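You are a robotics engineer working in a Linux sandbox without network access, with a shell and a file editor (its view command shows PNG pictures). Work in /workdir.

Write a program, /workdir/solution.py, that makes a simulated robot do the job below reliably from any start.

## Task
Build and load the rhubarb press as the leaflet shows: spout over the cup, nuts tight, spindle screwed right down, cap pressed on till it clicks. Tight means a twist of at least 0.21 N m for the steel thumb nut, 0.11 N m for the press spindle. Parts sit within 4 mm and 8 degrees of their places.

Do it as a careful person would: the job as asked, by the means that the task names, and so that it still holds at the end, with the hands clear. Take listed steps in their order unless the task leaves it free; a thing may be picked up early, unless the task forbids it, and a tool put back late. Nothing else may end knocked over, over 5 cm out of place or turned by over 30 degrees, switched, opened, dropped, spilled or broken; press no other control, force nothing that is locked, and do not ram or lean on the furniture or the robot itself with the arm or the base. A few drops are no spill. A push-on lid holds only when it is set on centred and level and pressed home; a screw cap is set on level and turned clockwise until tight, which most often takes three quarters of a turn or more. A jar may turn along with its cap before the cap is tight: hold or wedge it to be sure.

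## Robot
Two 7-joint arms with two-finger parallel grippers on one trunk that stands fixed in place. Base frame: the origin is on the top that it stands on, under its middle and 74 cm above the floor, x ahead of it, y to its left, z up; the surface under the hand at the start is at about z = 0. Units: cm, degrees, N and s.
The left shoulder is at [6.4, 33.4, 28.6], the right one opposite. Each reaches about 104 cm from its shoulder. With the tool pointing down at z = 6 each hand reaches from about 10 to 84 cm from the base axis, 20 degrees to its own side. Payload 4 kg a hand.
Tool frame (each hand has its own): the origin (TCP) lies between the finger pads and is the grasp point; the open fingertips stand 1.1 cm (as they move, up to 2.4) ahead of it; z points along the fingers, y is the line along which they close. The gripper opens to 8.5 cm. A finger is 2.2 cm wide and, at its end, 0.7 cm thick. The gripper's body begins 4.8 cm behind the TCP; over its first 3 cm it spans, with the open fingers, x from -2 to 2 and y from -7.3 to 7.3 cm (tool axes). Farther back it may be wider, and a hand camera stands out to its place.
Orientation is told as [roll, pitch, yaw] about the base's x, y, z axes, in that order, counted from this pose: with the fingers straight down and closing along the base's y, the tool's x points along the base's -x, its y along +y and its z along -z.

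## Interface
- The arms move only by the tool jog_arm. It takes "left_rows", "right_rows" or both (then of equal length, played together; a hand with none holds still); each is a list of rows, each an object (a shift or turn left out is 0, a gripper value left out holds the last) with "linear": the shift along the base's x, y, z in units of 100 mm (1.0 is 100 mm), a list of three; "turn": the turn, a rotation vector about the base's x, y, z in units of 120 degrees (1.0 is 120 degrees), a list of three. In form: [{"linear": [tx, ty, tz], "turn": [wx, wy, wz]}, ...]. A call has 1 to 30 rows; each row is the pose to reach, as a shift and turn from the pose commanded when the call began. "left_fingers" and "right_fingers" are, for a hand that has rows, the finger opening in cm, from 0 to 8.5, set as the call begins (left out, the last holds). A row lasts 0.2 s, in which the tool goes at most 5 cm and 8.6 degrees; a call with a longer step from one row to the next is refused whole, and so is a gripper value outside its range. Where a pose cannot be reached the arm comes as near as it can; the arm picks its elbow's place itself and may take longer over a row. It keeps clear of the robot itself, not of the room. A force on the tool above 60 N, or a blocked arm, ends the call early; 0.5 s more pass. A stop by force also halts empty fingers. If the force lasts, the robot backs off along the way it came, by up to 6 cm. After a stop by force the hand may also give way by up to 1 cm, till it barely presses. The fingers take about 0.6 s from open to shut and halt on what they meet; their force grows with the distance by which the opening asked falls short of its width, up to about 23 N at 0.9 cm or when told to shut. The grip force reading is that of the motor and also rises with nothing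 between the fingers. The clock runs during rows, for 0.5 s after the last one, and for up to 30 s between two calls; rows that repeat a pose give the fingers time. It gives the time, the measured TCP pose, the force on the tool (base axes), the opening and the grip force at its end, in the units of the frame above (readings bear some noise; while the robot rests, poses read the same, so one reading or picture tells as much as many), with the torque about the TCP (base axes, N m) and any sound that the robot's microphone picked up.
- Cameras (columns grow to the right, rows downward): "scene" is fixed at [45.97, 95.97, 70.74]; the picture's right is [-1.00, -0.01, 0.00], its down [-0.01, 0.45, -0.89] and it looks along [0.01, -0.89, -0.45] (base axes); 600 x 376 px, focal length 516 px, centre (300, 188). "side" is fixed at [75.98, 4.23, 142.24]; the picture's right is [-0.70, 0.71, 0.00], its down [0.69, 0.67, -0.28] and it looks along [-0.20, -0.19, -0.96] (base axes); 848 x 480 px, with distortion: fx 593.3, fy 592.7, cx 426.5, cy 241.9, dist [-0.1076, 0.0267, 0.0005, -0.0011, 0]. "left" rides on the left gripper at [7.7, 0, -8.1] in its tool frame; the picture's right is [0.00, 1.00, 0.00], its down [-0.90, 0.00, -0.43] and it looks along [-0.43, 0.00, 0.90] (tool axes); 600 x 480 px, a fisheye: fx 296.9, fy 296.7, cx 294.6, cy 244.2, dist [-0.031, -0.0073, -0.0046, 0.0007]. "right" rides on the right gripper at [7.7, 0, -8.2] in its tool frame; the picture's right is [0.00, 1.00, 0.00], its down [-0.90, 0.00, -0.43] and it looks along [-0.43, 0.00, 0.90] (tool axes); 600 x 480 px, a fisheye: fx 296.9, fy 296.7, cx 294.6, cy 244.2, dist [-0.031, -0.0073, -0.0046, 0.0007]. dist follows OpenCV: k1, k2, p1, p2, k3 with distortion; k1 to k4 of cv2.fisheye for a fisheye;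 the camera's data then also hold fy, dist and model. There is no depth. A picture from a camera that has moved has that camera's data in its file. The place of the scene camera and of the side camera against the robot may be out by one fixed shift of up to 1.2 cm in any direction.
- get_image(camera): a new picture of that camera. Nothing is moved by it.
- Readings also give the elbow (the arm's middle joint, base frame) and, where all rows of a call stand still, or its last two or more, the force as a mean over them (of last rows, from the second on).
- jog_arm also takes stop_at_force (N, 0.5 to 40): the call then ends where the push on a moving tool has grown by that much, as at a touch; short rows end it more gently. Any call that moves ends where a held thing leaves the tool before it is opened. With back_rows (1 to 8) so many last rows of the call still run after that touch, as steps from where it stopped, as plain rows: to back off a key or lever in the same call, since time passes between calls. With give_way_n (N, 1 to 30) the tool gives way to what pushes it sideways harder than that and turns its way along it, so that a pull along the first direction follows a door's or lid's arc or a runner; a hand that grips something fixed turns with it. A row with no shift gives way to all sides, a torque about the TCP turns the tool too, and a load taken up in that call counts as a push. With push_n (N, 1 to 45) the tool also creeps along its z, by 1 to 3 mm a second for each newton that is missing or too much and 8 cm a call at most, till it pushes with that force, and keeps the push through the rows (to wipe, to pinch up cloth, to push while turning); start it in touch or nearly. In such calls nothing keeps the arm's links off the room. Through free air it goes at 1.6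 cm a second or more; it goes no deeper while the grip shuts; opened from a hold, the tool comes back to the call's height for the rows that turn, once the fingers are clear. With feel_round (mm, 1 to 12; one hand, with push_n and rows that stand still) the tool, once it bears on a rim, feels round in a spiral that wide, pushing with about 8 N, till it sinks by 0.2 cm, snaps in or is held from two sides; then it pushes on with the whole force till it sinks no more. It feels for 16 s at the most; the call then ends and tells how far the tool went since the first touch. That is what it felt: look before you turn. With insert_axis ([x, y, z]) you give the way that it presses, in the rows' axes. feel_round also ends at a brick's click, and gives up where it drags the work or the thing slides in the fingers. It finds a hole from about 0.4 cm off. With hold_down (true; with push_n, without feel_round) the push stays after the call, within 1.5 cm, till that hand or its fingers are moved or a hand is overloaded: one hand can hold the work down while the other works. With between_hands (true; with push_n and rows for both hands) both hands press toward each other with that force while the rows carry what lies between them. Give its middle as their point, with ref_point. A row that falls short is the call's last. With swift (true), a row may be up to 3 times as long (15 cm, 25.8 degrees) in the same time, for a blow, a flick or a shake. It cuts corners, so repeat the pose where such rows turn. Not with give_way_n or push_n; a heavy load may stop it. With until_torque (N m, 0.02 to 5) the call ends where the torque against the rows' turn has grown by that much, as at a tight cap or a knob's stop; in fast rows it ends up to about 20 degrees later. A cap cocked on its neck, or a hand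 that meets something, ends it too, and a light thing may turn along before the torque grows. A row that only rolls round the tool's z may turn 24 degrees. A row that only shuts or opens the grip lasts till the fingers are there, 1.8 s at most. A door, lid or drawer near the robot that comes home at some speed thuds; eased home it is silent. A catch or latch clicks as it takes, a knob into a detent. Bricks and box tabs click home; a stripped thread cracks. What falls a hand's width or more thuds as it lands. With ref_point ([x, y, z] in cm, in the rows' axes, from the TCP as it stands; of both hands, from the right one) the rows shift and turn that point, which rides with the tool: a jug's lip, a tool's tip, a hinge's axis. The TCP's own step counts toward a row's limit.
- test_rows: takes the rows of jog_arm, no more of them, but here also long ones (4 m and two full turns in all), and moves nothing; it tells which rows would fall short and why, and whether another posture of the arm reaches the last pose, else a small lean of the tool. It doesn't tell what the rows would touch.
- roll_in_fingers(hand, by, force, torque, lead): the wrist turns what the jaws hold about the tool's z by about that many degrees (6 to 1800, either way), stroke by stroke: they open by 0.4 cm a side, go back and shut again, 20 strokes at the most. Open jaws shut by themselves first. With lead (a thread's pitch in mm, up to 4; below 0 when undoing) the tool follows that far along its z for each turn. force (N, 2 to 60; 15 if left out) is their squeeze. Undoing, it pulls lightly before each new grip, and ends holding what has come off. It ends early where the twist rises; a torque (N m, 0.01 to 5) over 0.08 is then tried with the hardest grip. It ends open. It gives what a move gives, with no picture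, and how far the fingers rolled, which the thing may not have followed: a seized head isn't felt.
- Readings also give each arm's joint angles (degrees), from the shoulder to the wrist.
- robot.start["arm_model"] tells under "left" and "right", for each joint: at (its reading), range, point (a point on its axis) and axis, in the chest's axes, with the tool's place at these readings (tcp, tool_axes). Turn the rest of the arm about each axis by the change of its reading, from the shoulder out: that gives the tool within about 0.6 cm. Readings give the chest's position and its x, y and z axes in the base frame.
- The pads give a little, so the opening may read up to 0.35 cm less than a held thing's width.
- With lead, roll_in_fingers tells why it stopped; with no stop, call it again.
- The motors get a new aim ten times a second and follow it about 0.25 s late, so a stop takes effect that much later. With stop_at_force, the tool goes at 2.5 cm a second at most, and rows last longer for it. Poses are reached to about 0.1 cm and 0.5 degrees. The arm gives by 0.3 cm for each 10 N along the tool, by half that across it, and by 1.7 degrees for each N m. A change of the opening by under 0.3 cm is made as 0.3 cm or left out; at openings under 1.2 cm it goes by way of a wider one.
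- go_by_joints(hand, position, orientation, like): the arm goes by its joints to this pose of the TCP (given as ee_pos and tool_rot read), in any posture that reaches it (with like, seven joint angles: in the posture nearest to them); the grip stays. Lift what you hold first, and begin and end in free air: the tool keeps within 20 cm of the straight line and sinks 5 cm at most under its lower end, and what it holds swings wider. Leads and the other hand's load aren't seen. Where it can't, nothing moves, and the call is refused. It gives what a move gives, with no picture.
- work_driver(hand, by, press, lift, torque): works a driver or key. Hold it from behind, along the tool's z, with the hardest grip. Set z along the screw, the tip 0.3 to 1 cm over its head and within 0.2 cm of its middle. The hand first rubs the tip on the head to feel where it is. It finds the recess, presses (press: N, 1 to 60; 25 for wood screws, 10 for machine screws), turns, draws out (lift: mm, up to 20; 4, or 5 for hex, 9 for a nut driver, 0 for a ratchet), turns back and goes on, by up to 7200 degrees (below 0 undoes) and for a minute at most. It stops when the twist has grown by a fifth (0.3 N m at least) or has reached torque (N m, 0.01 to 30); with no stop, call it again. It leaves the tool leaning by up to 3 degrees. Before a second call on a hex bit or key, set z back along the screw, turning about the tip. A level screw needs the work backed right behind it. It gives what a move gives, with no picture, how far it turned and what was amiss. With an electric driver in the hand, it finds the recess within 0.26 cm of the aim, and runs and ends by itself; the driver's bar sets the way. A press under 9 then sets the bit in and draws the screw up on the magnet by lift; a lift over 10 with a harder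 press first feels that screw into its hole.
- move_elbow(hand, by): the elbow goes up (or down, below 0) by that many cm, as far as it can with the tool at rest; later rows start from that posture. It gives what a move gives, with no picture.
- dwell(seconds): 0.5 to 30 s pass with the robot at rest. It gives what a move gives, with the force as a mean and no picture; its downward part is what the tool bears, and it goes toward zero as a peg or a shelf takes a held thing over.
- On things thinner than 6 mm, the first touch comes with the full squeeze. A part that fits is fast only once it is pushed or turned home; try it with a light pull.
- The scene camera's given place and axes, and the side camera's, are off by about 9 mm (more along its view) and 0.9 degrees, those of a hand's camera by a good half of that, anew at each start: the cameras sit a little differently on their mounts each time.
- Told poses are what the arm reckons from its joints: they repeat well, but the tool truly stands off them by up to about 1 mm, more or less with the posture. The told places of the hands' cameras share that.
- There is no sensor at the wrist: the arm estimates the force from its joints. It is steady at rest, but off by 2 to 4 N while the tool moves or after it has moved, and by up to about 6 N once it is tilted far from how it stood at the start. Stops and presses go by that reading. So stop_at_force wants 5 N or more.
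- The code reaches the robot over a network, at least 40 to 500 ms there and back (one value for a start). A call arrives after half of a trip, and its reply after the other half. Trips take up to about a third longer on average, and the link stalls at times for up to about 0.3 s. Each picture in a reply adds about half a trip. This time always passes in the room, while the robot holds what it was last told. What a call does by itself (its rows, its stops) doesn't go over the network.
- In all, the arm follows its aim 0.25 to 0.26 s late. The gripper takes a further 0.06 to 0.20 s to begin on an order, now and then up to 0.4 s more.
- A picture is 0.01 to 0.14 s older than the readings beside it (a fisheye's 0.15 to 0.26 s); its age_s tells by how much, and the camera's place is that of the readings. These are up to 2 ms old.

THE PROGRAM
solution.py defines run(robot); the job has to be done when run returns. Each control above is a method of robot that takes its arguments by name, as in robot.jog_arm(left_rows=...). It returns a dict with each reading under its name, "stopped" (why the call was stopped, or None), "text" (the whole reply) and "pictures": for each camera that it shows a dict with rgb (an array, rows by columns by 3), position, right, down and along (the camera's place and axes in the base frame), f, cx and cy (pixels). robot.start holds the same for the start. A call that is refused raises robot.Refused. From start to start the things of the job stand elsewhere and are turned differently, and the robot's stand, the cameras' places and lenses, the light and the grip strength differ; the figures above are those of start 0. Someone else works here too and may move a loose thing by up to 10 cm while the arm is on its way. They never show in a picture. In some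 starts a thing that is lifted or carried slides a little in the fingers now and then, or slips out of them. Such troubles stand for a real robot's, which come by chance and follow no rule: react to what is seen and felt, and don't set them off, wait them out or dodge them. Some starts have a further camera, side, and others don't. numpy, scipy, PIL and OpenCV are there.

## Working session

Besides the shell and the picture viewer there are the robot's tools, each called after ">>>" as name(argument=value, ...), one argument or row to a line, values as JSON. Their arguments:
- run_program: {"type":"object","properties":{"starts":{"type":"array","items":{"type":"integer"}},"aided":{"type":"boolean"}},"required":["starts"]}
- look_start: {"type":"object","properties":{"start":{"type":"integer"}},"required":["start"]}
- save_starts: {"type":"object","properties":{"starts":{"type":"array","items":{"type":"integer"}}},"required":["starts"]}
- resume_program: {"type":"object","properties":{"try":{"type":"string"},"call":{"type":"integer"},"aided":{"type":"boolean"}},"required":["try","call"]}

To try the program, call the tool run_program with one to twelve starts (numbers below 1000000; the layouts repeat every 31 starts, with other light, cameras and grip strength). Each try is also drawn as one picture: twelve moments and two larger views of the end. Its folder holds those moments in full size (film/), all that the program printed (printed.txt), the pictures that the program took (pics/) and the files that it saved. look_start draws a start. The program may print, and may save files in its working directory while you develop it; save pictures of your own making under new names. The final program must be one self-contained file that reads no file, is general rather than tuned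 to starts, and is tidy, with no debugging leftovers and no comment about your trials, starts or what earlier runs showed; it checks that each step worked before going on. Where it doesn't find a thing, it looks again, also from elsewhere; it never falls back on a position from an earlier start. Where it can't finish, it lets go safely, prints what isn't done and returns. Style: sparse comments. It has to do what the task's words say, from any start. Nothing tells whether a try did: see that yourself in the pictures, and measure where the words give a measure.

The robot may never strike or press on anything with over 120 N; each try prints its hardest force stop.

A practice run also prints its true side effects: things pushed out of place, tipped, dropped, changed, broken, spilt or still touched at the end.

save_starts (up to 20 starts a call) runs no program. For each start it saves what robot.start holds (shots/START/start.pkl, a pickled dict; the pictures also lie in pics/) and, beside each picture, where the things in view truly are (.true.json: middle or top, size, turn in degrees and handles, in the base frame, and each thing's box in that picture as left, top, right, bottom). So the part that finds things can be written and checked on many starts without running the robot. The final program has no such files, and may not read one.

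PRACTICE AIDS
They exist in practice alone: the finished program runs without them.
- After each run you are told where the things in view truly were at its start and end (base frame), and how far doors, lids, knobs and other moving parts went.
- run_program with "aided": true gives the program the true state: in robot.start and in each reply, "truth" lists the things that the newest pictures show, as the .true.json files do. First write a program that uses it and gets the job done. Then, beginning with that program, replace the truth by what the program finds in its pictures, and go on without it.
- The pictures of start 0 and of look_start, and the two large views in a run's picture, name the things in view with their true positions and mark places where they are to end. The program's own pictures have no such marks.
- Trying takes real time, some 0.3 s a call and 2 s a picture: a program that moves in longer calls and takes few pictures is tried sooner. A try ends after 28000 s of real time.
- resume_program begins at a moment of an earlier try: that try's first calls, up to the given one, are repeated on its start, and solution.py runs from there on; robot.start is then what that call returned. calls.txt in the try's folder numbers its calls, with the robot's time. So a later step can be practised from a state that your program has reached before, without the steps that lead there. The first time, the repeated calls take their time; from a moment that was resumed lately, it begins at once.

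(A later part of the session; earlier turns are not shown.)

```bash
cd /workdir && ls && ls src dev && wc -l src/*.py && cat src/a_geom.py src/b_arm.py src/c_view.py
```

```text
__pycache__
dev
pics
runs
shots
solution.py
src
start0
dev:
base0.py
build.sh
ct.npy
ex1.py
ex_base.py
ex_survey.py
held.py
lib.py
log.sh
m.py
meas.py
mont.py
mount0.npy
mount1.npy
pk.py
sub.py
t1.py
z_dev.py

src:
a_geom.py
b_arm.py
c_view.py
d_shapes.py
e_fit.py
f_find.py
g_world.py
h_hand.py
i_plan.py
j_eye.py
k_move.py
l_job.py
  100 src/a_geom.py
   79 src/b_arm.py
   85 src/c_view.py
  215 src/d_shapes.py
   75 src/e_fit.py
  219 src/f_find.py
  145 src/g_world.py
  148 src/h_hand.py
   73 src/i_plan.py
  138 src/j_eye.py
  231 src/k_move.py
   51 src/l_job.py
 1559 total
"""Builds and loads the rhubarb press, in the leaflet's order. Lengths are in cm."""
import copy
import functools
import itertools
import math

import cv2
import numpy as np
from scipy import ndimage
from scipy.spatial.transform import Rotation

# ---------------------------------------------------------------- frames

DOWN = np.diag([-1.0, 1.0, -1.0])
UP = np.array([0.0, 0.0, 1.0])


def unit(v):
    v = np.asarray(v, float)
    return v / np.maximum(np.linalg.norm(v, axis=-1, keepdims=True), 1e-12)


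def wrap(angle, period=360.0):
    return (angle + period / 2) % period - period / 2


def heading(v):
    return math.degrees(math.atan2(v[1], v[0]))


def rot(axis, degrees):
    return Rotation.from_rotvec(np.eye(3)["xyz".index(axis)] * degrees, degrees=True).as_matrix()


def frame(place=(0, 0, 0), axes=np.eye(3)):
    T = np.eye(4)
    T[:3, :3], T[:3, 3] = axes, place
    return T


def flat(x, y, z=0.0, yaw=0.0):
    return frame((x, y, z), rot("z", yaw))


def twist(v):
    """Frame from a shift and a rotation vector in radians."""
    return frame(v[:3], Rotation.from_rotvec(v[3:6]).as_matrix())


def inv(T):
    return frame(-T[:3, :3].T @ T[:3, 3], T[:3, :3].T)


def apply(T, points):
    return np.asarray(points, float) @ T[:3, :3].T + T[:3, 3]


def shifted(T, by):
    return frame(T[:3, 3] + by, T[:3, :3])


def raised(T, dz):
    return shifted(T, UP * dz)


def yaw_of(T):
    return heading(T[:3, 0])


def lean_of(T):
    return math.degrees(math.acos(np.clip(T[2, 2], -1, 1)))


def turn_between(A, B):
    return Rotation.from_matrix(B[:3, :3] @ A[:3, :3].T).as_rotvec(degrees=True)


def apart(A, B):
    return float(np.linalg.norm(A[:2, 3] - B[:2, 3]))


def distances(points, others):
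    return np.linalg.norm(np.asarray(points)[:, None, :2] - np.asarray(others)[None, :, :2], axis=2)


def between(A, B, t):
    R = Rotation.from_rotvec(turn_between(A, B) * t, degrees=True).as_matrix()
    return frame(A[:3, 3] + t * (B[:3, 3] - A[:3, 3]), R @ A[:3, :3])


def tool_frame(place, yaw, pitch=0.0):
    """Tool pose whose camera looks toward yaw; a pitch below 0 swings the fingers that way too."""
    return frame(place, rot("z", yaw) @ rot("y", pitch) @ DOWN)


def reading_frame(reply, side):
    R = Rotation.from_euler("xyz", reply[side + "_tool_rot"], degrees=True).as_matrix()
    return frame(reply[side + "_ee_pos"], R @ DOWN)


# ---------------------------------------------------------------- arm model

class Arm:
    """Kinematics of one arm, for many postures at a time."""

    def __init__(self, start, side):
        model = start["arm_model"][side]
        chest = frame(start["chest position"], np.array(start["chest axes"]).T)
        self.at = np.array(model["at"])
        self.low, self.high = np.array(model["range"]).T
        self.low[1] = -20  # the elbow keeps off the walls behind the shoulders
        self.points = apply(chest, model["point"])
        self.axes = unit(np.array(model["axis"]) @ chest[:3, :3].T)
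        self.tool = chest @ frame(model["tcp"], Rotation.from_matrix(np.array(model["tool_axes"]).T).as_matrix())
        self.cross = np.array([np.cross(np.eye(3), a) for a in self.axes])
        tool, points, axes = (v[0] for v in self.chain(np.zeros((1, 7))))
        self.sign = np.sign([axes[i, 1 if i % 2 else 2] for i in range(7)])
        self.straight = tool[:3, :3]
        self.shoulder = np.array([*points[0, :2], points[1, 2]])
        self.upper, self.fore = points[3, 2] - points[1, 2], points[5, 2] - points[3, 2]
        self.wrist = tool[2, 3] - points[5, 2]

    def chain(self, q):
        """Tool frames, and the points and axes of the joints."""
        a = np.radians(np.atleast_2d(q) - self.at)
        n = len(a)
        R, t = np.tile(np.eye(3), (n, 1, 1)), np.zeros((n, 3))
        points, axes = np.empty((n, 7, 3)), np.empty((n, 7, 3))
        for i, K in enumerate(self.cross):
            points[:, i], axes[:, i] = R @ self.points[i] + t, R @ self.axes[i]
            R = R @ (np.eye(3) + np.sin(a[:, i, None, None]) * K + (1 - np.cos(a[:, i, None, None])) * (K @ K))
            t = points[:, i] - R @ self.points[i]
        T = np.tile(np.eye(4), (n, 1, 1))
        T[:, :3, :3], T[:, :3, 3] = R, t
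        return T @ self.tool, points, axes

    def refine(self, q, goals, free=np.ones(7), rounds=8):
        """Postures near q that reach the goals, and which of them do."""
        q = np.array(q, float)
        for _ in range(rounds + 1):
            T, points, axes = self.chain(q)
            turn = Rotation.from_matrix(goals[:, :3, :3] @ T[:, :3, :3].transpose(0, 2, 1)).as_rotvec()
            error = np.hstack([goals[:, :3, 3] - T[:, :3, 3], 30 * turn])
            miss = np.linalg.norm(error, axis=1)
            if miss.max() < 0.02:
                break
            J = np.concatenate([np.cross(axes, T[:, None, :3, 3] - points), 30 * axes], 2) * free[:, None]
            step = J @ np.linalg.solve(J.transpose(0, 2, 1) @ J + 0.3 * np.eye(6), error[..., None])
            q += np.clip(np.degrees(step[..., 0]), -20, 20)
        return q, miss < 0.1

    def solve(self, goals, swivel=0.0, flip=False):
        """Elbow-up postures with the third joint at swivel, and how far they keep from their limits."""
        goals = np.asarray(goals).reshape(-1, 4, 4)
        w = goals[:, :3, 3] - self.wrist * goals[:, :3, 2] - self.shoulder
        bend = np.arccos(np.clip(((w ** 2).sum(1) - self.upper ** 2 - self.fore ** 2) / (2 * self.upper * self.fore), -1, 1))
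        s = math.radians(swivel)
        a, b, c = self.fore * np.sin(bend) * math.cos(s), self.fore * np.sin(bend) * math.sin(s), self.upper + self.fore * np.cos(bend)
        lift = np.arccos(np.clip(w[:, 2] / np.hypot(a, c), -1, 1)) - np.arctan2(a, c)
        swing = np.arctan2(w[:, 1], w[:, 0]) - np.arctan2(b, a * np.cos(lift) + c * np.sin(lift))
        forearm = Rotation.from_euler("ZYZ", np.c_[swing, lift, np.full(len(w), s)]) * Rotation.from_euler("Y", bend[:, None])
        M = forearm.as_matrix().transpose(0, 2, 1) @ goals[:, :3, :3] @ self.straight.T
        roll = np.arctan2(M[:, 1, 2], M[:, 0, 2])
        roll = np.where((np.abs(roll) > math.pi / 2) != flip, roll - np.copysign(math.pi, roll), roll)
        M = Rotation.from_euler("Z", -roll[:, None]).as_matrix() @ M
        q = np.degrees(np.c_[swing, lift, np.full(len(w), s), bend, roll,
                             np.arctan2(M[:, 0, 2], M[:, 2, 2]), np.arctan2(M[:, 1, 0], M[:, 1, 1])]) * self.sign
        q, ok = self.refine(q, goals, np.array([1, 1, 0, 1, 1, 1, 1.0]))
        q = wrap(q)
        return q, np.where(ok, self.slack(q), -1.0)

    def slack(self, q):
        """Least room to a joint limit, as a share of the room wanted."""
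        wanted = np.array([10, 8, 10, 2.5, 10, 4, 12.0])
        room = np.minimum(q - self.low, self.high - q)
        room[..., 3] = np.minimum(self.high[3] - q[..., 3], (q[..., 3] - 12) / 4)
        return (room / wanted).min(-1)


# ---------------------------------------------------------------- pictures

TONES = {
    "bench": ((-0.1, 0.04), (-0.12, 0.07), (-9, 9)),
    "thing": ((0.11, 9), (-9, 9), (-9, 9)),
    "red": ((0.8, 9), (-0.1, 0.45), (-9, -0.2)),
    "pink": ((0.4, 1.1), (0.15, 0.5), (-0.6, 0.6)),
    "brass": ((0.2, 0.7), (-9, -0.35), (-1.2, 9)),
    "grey": ((0.11, 0.26), (0.09, 0.4), (-0.6, 9)),
    "pale": ((0.11, 0.26), (0.09, 0.3), (0.15, 9)),
    "black": ((0.11, 0.3), (0.09, 0.4), (-9, -0.55)),
    "walnut": ((0.28, 0.65), (-0.15, 0.2), (-1.6, -0.3)),
    "pine": ((0.22, 0.5), (-0.35, 0.05), (-0.4, 0.7)),
}


def likeness(tones, name):
    low, high = np.float32(TONES[name]).T
    off = np.maximum(np.maximum(low - tones, tones - high), 0) / np.float32([0.06 + 0.25 * max(low[0], 0), 0.1, 0.4])
    return np.maximum(1 - off @ np.ones(3, np.float32), 0)


class View:
    """One picture with its camera; tool and gap are those of the hand that carries it."""

    def __init__(self, picture, mount=np.eye(4), tool=None, gap=None):
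        self.rgb = np.ascontiguousarray(picture["rgb"][..., :3], np.float32)
        axes = Rotation.from_matrix(np.c_[picture["right"], picture["down"], picture["along"]]).as_matrix()
        self.told = frame(picture["position"], axes)
        self.pose = self.told @ mount
        self.f = np.array([picture["f"], picture.get("fy", picture["f"])])
        self.centre = np.array([picture["cx"], picture["cy"]]) - 0.5
        self.dist = np.array(picture.get("dist", np.zeros(5)))
        self.fisheye = picture.get("model") == "fisheye"
        self.tool, self.gap = tool, gap
        self.size = np.array(self.rgb.shape[1::-1])
        self.level = float(np.median(np.linalg.norm(self.rgb[60:-120:8, 120:-120:8], axis=2)))
        self.light = (self.rgb / self.level) ** 2

    def lens(self, c):
        """Pixels of points given in the camera's frame; far outside the picture where not seen."""
        r, k = np.hypot(c[..., 0], c[..., 1]) + 1e-9, self.dist
        angle = np.arctan2(r, c[..., 2])
        if self.fisheye:
            s = angle ** 2
            xy = c[..., :2] * (angle * (1 + s * (k[0] + s * (k[1] + s * (k[2] + s * k[3])))) / r)[..., None]
        else:
            xy = c[..., :2] / np.maximum(c[..., 2:], 1e-6)
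            s = (xy ** 2).sum(-1, keepdims=True)
            xy = xy * (1 + s * (k[0] + s * k[1]))
        return np.where((angle < (1.05 if self.fisheye else 0.85))[..., None], xy * self.f + self.centre, -1e4)

    def project(self, points):
        return self.lens(apply(inv(self.pose), points))

    def inside(self, pixels, border=2):
        within = (pixels >= border) & (pixels <= self.size - 1 - border)
        return within[..., 0] & within[..., 1]

    @staticmethod
    def sample(pixels, image):
        pixels = np.asarray(pixels, np.float32)
        grid = pixels.reshape(len(pixels), -1, 2)
        values = cv2.remap(image, grid, None, cv2.INTER_LINEAR, borderMode=cv2.BORDER_REPLICATE)
        return values.reshape(pixels.shape[:-1] + image.shape[2:])

    def soft(self):
        return cv2.GaussianBlur(self.rgb, (0, 0), np.clip(30 / self.pose[2, 3], 0.7, 2))

    def tones(self):
        """Log of red over green, of blue over green and of brightness, each against the bench."""
        log = np.log(self.soft + 3)
        tones = np.dstack([log[..., 0] - log[..., 1], log[..., 2] - log[..., 1], log[..., 1]])
        green = tones[(tones[..., 0] < -0.04) & (tones[..., 1] < -0.04) & (tones[..., 2] > 3.3)][::7, :2]
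        bench = np.median(green, 0) if len(green) else np.array([-0.2, -0.3])
        for reach in (0.12, 0.08, 0.06):
            near = np.linalg.norm(green - bench, axis=1) < reach
            bench = green[near].mean(0) if near.any() else bench
        tones[..., :2] -= bench
        bare = (np.linalg.norm(tones[..., :2], axis=2) < 0.06).astype(np.float32)
        light = [sum(w * cv2.blur(v, (n, n)) for w, n in ((1, 81), (0.02, 601))) for v in (bare * tones[..., 2], bare)]
        tones[..., 2] -= light[0] / (light[1] + 1e-9)
        return tones
```

```bash
cd /workdir && cat src/d_shapes.py src/e_fit.py
```

```text
# ---------------------------------------------------------------- shapes

class Solid:
    """A box, or a tube along its own z where a bore is given."""

    def __init__(self, pose, half, bore=None):
        self.pose, self.back, self.half, self.bore = pose, inv(pose), np.array(half, float), bore

    def distance(self, points):
        x, y, z = self.back[:3, :3] @ points.T + self.back[:3, 3:]
        if self.bore is None:
            d = [np.abs(x) - self.half[0], np.abs(y) - self.half[1], np.abs(z) - self.half[2]]
        else:
            r = np.hypot(x, y)
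            d = [np.maximum(r - self.half[0], self.bore - r) if self.bore else r - self.half[0], np.abs(z) - self.half[2]]
        return np.sqrt((np.maximum(d, 0) ** 2).sum(0)) + np.minimum(np.max(d, 0), 0)

    def hides(self, eye, points, grow):
        p = self.back[:3, :3] @ points.T + self.back[:3, 3:]
        d = apply(self.back, eye)[:, None] - p
        d[d == 0] = 1e-9
        half = self.half[:, None] + grow
        a, b = (-half - p) / d, (half - p) / d
        near, far = np.maximum(np.minimum(a, b).max(0), 0), np.minimum(np.maximum(a, b).min(0), 1)
        crossed = near < far
        if self.bore is not None and crossed.any():
            p, d, near, far = p[:2, crossed], d[:2, crossed], near[crossed], far[crossed]
            closest = np.clip(-(p * d).sum(0) / (d * d).sum(0), near, far)
            r = [np.hypot(*(p + t * d)) for t in (closest, near, far)]
            crossed[crossed] = (r[0] < half[0]) & (np.maximum(r[1], r[2]) > self.bore - grow)
        return crossed

    def cloud(self):
        p = np.array(list(itertools.product(*(np.linspace(-h, h, 2 + int(1.6 * h)) for h in self.half))))
        if self.bore is not None:
            r = np.hypot(p[:, 0], p[:, 1]) + 1e-9
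            p[:, :2] *= (np.clip(r, self.bore, self.half[0]) / r)[:, None]
        return apply(self.pose, p)


def tube(r, z0, z1, bore=0.0, x=0.0, y=0.0):
    return Solid(flat(x, y, (z0 + z1) / 2), (r, r, (z1 - z0) / 2), bore)


def box(hx, hy, z0, z1, x=0.0, y=0.0, yaw=0.0):
    return Solid(flat(x, y, (z0 + z1) / 2, yaw), (hx, hy, (z1 - z0) / 2))


def circle(r, z, x=0.0, y=0.0, span=(0, 360)):
    """Edge samples: rows of a point and the edge's direction there."""
    n = max(4, int((span[1] - span[0]) / 360 * min(16 + 16 * r, 72)))
    a = np.radians(span[0] + (np.arange(n) + 0.5) / n * (span[1] - span[0]))
    return np.c_[x + r * np.cos(a), y + r * np.sin(a), np.full(n, z), -np.sin(a), np.cos(a), np.zeros(n)]


def segment(a, b, spacing=0.4):
    a, b = np.array(a, float), np.array(b, float)
    n = max(3, int(np.linalg.norm(b - a) / spacing))
    return np.c_[a + (np.arange(n)[:, None] + 1) / (n + 1) * (b - a), np.tile(unit(b - a), (n, 1))]


def rectangle(hx, hy, z, trim=0.0, spacing=0.4):
    return np.vstack([segment((trim - hx, s * hy, z), (hx - trim, s * hy, z), spacing) for s in (1, -1)]
                     + [segment((s * hx, trim - hy, z), (s * hx, hy - trim, z), spacing / 2) for s in (1, -1)])


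def outline(points, closed=True):
    points = np.array(points, float)
    return np.c_[points, unit(np.roll(points, -1, 0) - np.roll(points, 1, 0))][slice(None) if closed else slice(1, -1)]


class Shape:
    """Solids for clearance and hiding; edges, rods (x, y, r, z0, z1) and fine edges for fitting to pictures."""

    def __init__(self, solids, edges=(), rods=(), fine=()):
        self.solids, self.rods, self.fine = solids, rods, fine
        self.edges = np.vstack([np.zeros((0, 6)), *edges])
        self.cloud = np.vstack([s.cloud() for s in solids])
        low, high = self.cloud.min(0), self.cloud.max(0)
        self.middle, self.reach = (low + high) / 2, np.linalg.norm(high - low) / 2
        self.bounds = Solid(frame(self.middle), (high - low) / 2)

    def edges_from(self, eye):
        lines = [self.edges, *(self.fine if np.linalg.norm(eye) < 22 else ())]
        for x, y, r, z0, z1 in self.rods:
            toward = math.atan2(eye[1] - y, eye[0] - x)
            spread = math.acos(min(1.0, r / max(math.hypot(eye[0] - x, eye[1] - y), 1e-6)))
            for a in (toward - spread, toward + spread):
                at = (x + r * math.cos(a), y + r * math.sin(a))
                lines.append(segment((*at, z0), (*at, z1), min(0.4, (z1 - z0) / 8)))
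        return np.vstack(lines)

    def hides(self, eye, points, grow=-0.04):
        hidden = self.bounds.hides(eye, points, grow + 0.1)
        if hidden.any():
            near = points[hidden]
            hidden[hidden] = np.any([s.hides(eye, near, grow) for s in self.solids], 0)
        return hidden

    def distance(self, points):
        return np.min([s.distance(points) for s in self.solids], 0)


POST_X, SHOULDER_Z, STUD_Z, BED_Z, PLATE_Z, CUP_Y = 8.3, 15.85, 18.4, 5.6, 0.9, -9.45
LEAFLET_LEAN = frame(axes=rot("x", 63.0))


def base_shape():
    solids = [box(10, 5.25, 0, PLATE_Z, y=0.75), box(3.6, 4.25, 0, PLATE_Z, y=-8.75), tube(4.0, PLATE_Z, 4.6),
              tube(5.8, 4.6, BED_Z), box(9.9, 1.5, 3.8, BED_Z), tube(3.2, PLATE_Z, 1.4, 2.9, y=CUP_Y)]
    solids += [box(0.4, 0.6, 4.6, 6.5, 6.05 * math.cos(a), 6.05 * math.sin(a), math.degrees(a))
               for a in np.radians([45, 135, 225, 315])]
    edges = [segment((-3, -12.95, PLATE_Z), (3, -12.95, PLATE_Z)), circle(5.8, BED_Z, span=(55, 125)),
             circle(5.8, BED_Z, span=(235, 305))]
    rods = []
    for s in (1, -1):
        solids += [box(5.3, 2.5, 0, PLATE_Z, s * 4.8, -7.25, s * 53), tube(0.8, BED_Z, SHOULDER_Z, x=s * POST_X),
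                   tube(0.4, SHOULDER_Z, STUD_Z, x=s * POST_X)]
        edges += [segment((s * 9.96, 5, PLATE_Z), (s * 9.96, -4, PLATE_Z)), segment((s * 2, 5.98, PLATE_Z), (s * 9, 5.98, PLATE_Z)),
                  segment((s * 9.96, -4.52, PLATE_Z), (s * 3.63, -12.93, PLATE_Z)),
                  circle(0.8, SHOULDER_Z, s * POST_X)[::2], circle(0.39, STUD_Z, s * POST_X)[::2]]
        edges += [segment((s * 6, t * 1.5, BED_Z), (s * 9.6, t * 1.5, BED_Z), 0.6) for t in (1, -1)]
        rods += [(s * POST_X, 0, 0.8, 9.0, 15.5), (s * POST_X, 0, 0.39, 16.4, 18.3)]
    return Shape(solids, edges, rods)


def bag_outline(z):
    a = np.radians(np.arange(0, 360, 6))
    r = 2.67 / (np.abs(np.cos(a)) ** 3.6 + np.abs(np.sin(a)) ** 3.6) ** (1 / 3.6)
    return outline(np.c_[r * np.cos(a), r * np.sin(a), np.full(len(a), z)])


def basket_shape():
    edges = []
    for a in np.arange(16) * 22.5:
        top = np.vstack([segment((r, -0.62, 5.8), (r, 0.62, 5.8)) for r in (3.7, 4.27)]
                        + [segment((3.7, y, 5.8), (4.27, y, 5.8))[1:2] for y in (-0.62, 0.62)])
        edges.append((top.reshape(-1, 3) @ rot("z", a).T).reshape(-1, 6))
    return Shape([tube(4.25, 0, 5.8, 3.72), tube(4.4, 0.5, 5.2, 4.0)], edges)


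def leaflet_shape():
    board = rectangle(21, 14.85, 0, spacing=2.0) + [0, 14.85, 0, 0, 0, 0]
    return Shape([Solid(LEAFLET_LEAN @ flat(0, 14.85, -0.2), (21, 14.85, 0.2)), box(21, 6, 0, 12, y=13.3)],
                 [(board.reshape(-1, 3) @ LEAFLET_LEAN[:3, :3].T).reshape(-1, 6)])


SHAPES = {
    "base": base_shape(),
    "cup": Shape([tube(2.68, 0.1, 3.6, 2.4), tube(2.6, 0, 0.4)], [circle(2.7, 3.6), circle(2.39, 3.6)],
                 [(0, 0, 2.7, 0.5, 3.3)], [circle(2.66, 0.1)]),
    "strainer": Shape([tube(2.85, 1.85, 2.65, 2.55), tube(2.1, 0, 1.85)],
                      [circle(2.86, 2.65), circle(2.54, 2.65), circle(2.0, 1.82)], fine=[circle(2.86, 1.87)]),
    "pan": Shape([tube(5.5, 0, 2.2, 5.25), tube(5.5, 0, 0.25), box(0.95, 1.4, 0, 1.4, y=-6.8)],
                 [circle(5.5, 2.2, span=(-78, 258)), circle(5.2, 2.2, span=(-78, 258)),
                  *(segment((x, -5.5, 2.2), (x, -8.2, 1.1), 0.25) for x in (-0.95, 0.95))], fine=[circle(5.5, 0.03)]),
    "basket": basket_shape(),
    "bag": Shape([tube(2.62, 0.45, 1.45), box(2.1, 2.1, 0.45, 1.45), tube(1.8, 0, 1.8)], [bag_outline(1.45)], fine=[bag_outline(0.45)]),
    "disc": Shape([tube(2.88, 0, 0.8), tube(2.75, 0, 0.9)], [circle(2.86, 0.86)],
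                  fine=[circle(2.88, 0.05), *(circle(r + side, 0.9) for r in (0.59, 1.39, 2.22) for side in (-0.11, 0.11))]),
    "plate": Shape([tube(3.55, 0, 1.0), tube(1.4, 1.0, 2.8)], [circle(3.55, 1.0), circle(1.39, 2.8)],
                   [(0, 0, 1.4, 1.2, 2.7)], [circle(3.55, 0.03)]),
    "beam": Shape([box(9.9, 1.7, 0, 1.8)],
                  [rectangle(9.9, 1.7, 1.8), circle(0.59, 1.8), circle(0.47, 1.8, POST_X), circle(0.47, 1.8, -POST_X)]),
    "nut": Shape([tube(1.45, 0.1, 1.47), tube(1.25, 0, 1.6)], [circle(1.45, 1.47), circle(0.43, 1.6)], fine=[circle(1.45, 0.12)]),
    "spindle": Shape([tube(0.6, 0, 4.1), tube(1.5, 4.1, 5.5), box(0.48, 0.48, 5.5, 6.8), tube(0.3, 6.8, 7.7)],
                     [circle(1.5, 4.1), circle(1.5, 5.5), circle(0.55, 0)],
                     [(0, 0, 0.57, 0.2, 4.0), (0, 0, 1.5, 4.1, 5.5), (0, 0, 0.3, 6.8, 7.6)]),
    "square": Shape([tube(1.5, 4.1, 5.5), box(0.48, 0.48, 5.5, 6.8), tube(0.3, 6.8, 7.7)],
                    [rectangle(0.48, 0.48, 6.8, spacing=0.1), rectangle(0.48, 0.48, 5.5, spacing=0.1),
                     *(segment((x, y, 5.5), (x, y, 6.8), 0.15) for x in (-0.48, 0.48) for y in (-0.48, 0.48))]),
    "handle": Shape([box(5.2, 1.08, 0, 1.3)], [rectangle(5.2, 1.09, 1.3, 0.45), rectangle(0.52, 0.52, 1.3, spacing=0.2)]),
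    "cap": Shape([tube(1.08, 0, 1.4)], [circle(1.09, 1.4), circle(1.09, 0.05)], [(0, 0, 1.1, 0.1, 1.3)]),
    "holder": Shape([box(2.2, 2.2, 0, 4.5)], [rectangle(2.2, 2.2, 4.5, spacing=0.3), circle(0.68, 4.5)]),
    "leaflet": leaflet_shape(),
}


def tip_lead(gap):
    """How far the fingertips stand ahead of the TCP."""
    return 2.4 - 5.715 + math.sqrt(5.715 ** 2 - (gap / 2 - 0.6) ** 2)


@functools.lru_cache(maxsize=64)
def finger_shape(gap):
    tip, y = tip_lead(gap), gap / 2
    solids, edges = [box(2, 7.5, -9, -5.2)], []
    for s in (1, -1):
        link = frame((0, s * (y + 0.67), tip - 4.4), rot("x", -s * math.degrees(math.asin((y - 0.6) / 5.715))))
        solids += [Solid(link @ flat(0, 0, -2.5), (1.9, 0.65, 2.7)), box(1.3, 2.5, -8, tip - 3.95, y=s * (y + 2.5))]
        solids += [box(1.1, 0.31, tip - 3.8, tip - 0.3, y=s * (y + 0.31)), box(0.75, 0.31, tip - 3.8, tip, y=s * (y + 0.31)),
                   box(0.75, 0.32, tip - 3.8, tip - 0.65, y=s * (y + 0.93))]
        edges += [segment((1.1, s * (y + dy), tip - 3.7), (1.1, s * (y + dy), tip - 0.5), 0.25) for dy in (0.07, 0.58)]
        edges += [segment((1.1, s * (y + 0.12), tip - 3.8), (1.1, s * (y + 0.53), tip - 3.8), 0.08),
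                  segment((-0.7, s * y, tip), (0.7, s * y, tip), 0.15)]
    return Shape(solids, edges)


def hand_balls(gap):
    """Gripper and hand camera as rows of x, y, z and radius, in the tool frame."""
    tip, y = tip_lead(gap), gap / 2
    balls = [(0, 0, -6.6, 1.9), (0, 0, -11, 3.9), (8.1, 0, -8.9, 2.2), (5.3, 0, -10.8, 1.2)]
    balls += [(0, 0, -z, 4.8) for z in (15, 19, 23, 27)]
    for s in (1, -1):
        balls += [(x, s * (y + 0.33), tip - dz, 0.33) for x in (-0.75, 0, 0.75) for dz in (0.36, 1.1, 2.0, 3.0)]
        balls += [(x, s * (y + 0.9), tip - dz, 0.38) for x in (-0.4, 0.4) for dz in (1.05, 2.0, 3.0)]
        elbow, hip = np.array([y + 2.35, tip - 5.0]), np.array([6.15 + 0.06 * gap, -6.5 - 0.27 * gap])
        balls += [(x, s * (y + 0.8), tip - 4.3, 0.75) for x in (-1.2, 0, 1.2)]
        for t in np.linspace(0, 1, 4):
            link = elbow + t * (hip - elbow)
            balls += [(x, s * link[0], link[1], 0.85) for x in (-0.8, 0.8)]
        balls += [(0, s * 2.4, -7.5, 2.1), (-4.2, s * 1.1, -8.5, 1.6), (6.0, s * 2.8, -15.2, 2.3)]
    return np.array(balls)


# ---------------------------------------------------------------- fitting shapes to pictures

def find_edges(view, pixels, normals, reach):
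    """Offsets along the normals to the likeliest edges, and the contrast there."""
    steps = np.arange(-math.ceil(reach) - 2, math.ceil(reach) + 2.1, 0.5)
    grid = pixels[:, None] + steps[:, None] * normals[:, None]
    along = normals[:, None, ::-1] * [1, -1]
    profile = sum(view.sample(grid + k * along, view.light) for k in (-1, 0, 1)) / 3
    slope = 2 * np.linalg.norm(ndimage.gaussian_filter1d(profile, 1.2, axis=1, order=1), axis=2)
    slope /= np.linalg.norm(profile, axis=2).mean(1, keepdims=True) ** 0.75 + 0.05
    peaks = (slope >= np.roll(slope, 1, 1)) & (slope > np.roll(slope, -1, 1)) & (np.abs(steps) <= reach)
    merit = np.where(peaks, np.sqrt(slope) * np.exp(-(steps / reach) ** 2), 0)
    rows, best = np.arange(len(pixels)), np.clip(merit.argmax(1), 1, len(steps) - 2)
    a, b, c = (slope[rows, best + k] for k in (-1, 0, 1))
    return steps[best] + np.clip(0.25 * (a - c) / np.minimum(a - 2 * b + c, -1e-9), -0.5, 0.5), np.where(merit.any(1), b, 0)


class Sight:
    """A shape in one picture; where(x) gives its pose in the camera's frame for the unknowns x."""

    def __init__(self, view, shape, where, hidden=None):
        self.view, self.shape, self.where, self.hidden = view, shape, where, hidden

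    def pixels(self, x):
        return self.view.lens(apply(self.where(x), self.points))

    def match(self, x, reach):
        T = self.where(x)
        eye = inv(T)[:3, 3]
        edges = self.shape.edges_from(eye)
        points = apply(T, edges[:, :3])
        seen = self.view.inside(self.view.lens(points), 5) & ~self.shape.hides(eye, edges[:, :3] + 0.06 * unit(eye - edges[:, :3]))
        if self.hidden is not None and seen.any():
            seen[seen] = ~self.hidden(self.view, apply(self.view.pose, points[seen]))
        self.points, self.share = edges[seen, :3], seen.mean()
        self.normals, self.found, self.contrast = np.zeros((0, 2)), np.zeros((0, 2)), np.zeros(0)
        if seen.any():
            pixels = self.pixels(x)
            self.normals = unit(self.view.lens(apply(T, self.points + 0.02 * edges[seen, 3:])) - pixels)[:, ::-1] * [1, -1]
            offsets, self.contrast = find_edges(self.view, pixels, self.normals, reach)
            self.found = pixels + offsets[:, None] * self.normals

    def misses(self, x):
        return ((self.pixels(x) - self.found) * self.normals).sum(1)


class Fit:
    """Moves the unknowns, each within about its spread, till the shapes lie on the pictures' edges."""

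    def __init__(self, sights, spread, reaches=(4, 3, 2, 1.5), guess=None, matched=False):
        spread = np.array(spread, float)
        free = np.flatnonzero(spread)
        x = np.zeros(len(spread)) if guess is None else np.array(guess, float)

        def misses(x):
            return np.concatenate([s.misses(x) for s in sights])

        for reach in reaches:
            for sight in () if matched else sights:
                sight.match(x, reach)
            trust = np.clip(np.concatenate([s.contrast for s in sights]) / 0.03 - 0.6, 0, 1)
            r = misses(x)
            J = np.array([(misses(x + 1e-4 * np.eye(len(x))[i]) - r) / 1e-4 for i in free]).T
            step = np.zeros(len(free))
            for scale in (1.0, 0.6, 0.4, 0.3, 0.25):
                w = trust / (1 + ((r + J @ step) / (scale * reach)) ** 2) ** 2
                H = J.T @ (J * w[:, None]) + np.diag(spread[free] ** -2.0)
                step = -np.linalg.solve(H, J.T @ (w * r) + x[free] / spread[free] ** 2)
            x[free] += step
        self.x, self.sights = x, sights
        self.doubt = np.zeros(len(x))
        self.doubt[free] = np.sqrt(np.diag(np.linalg.inv(H)))
        hits = trust * np.exp(-(misses(x) / 0.9) ** 2)
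        self.count, self.hits = len(hits), hits.sum()
        self.support = self.hits / (self.count + 4)
```

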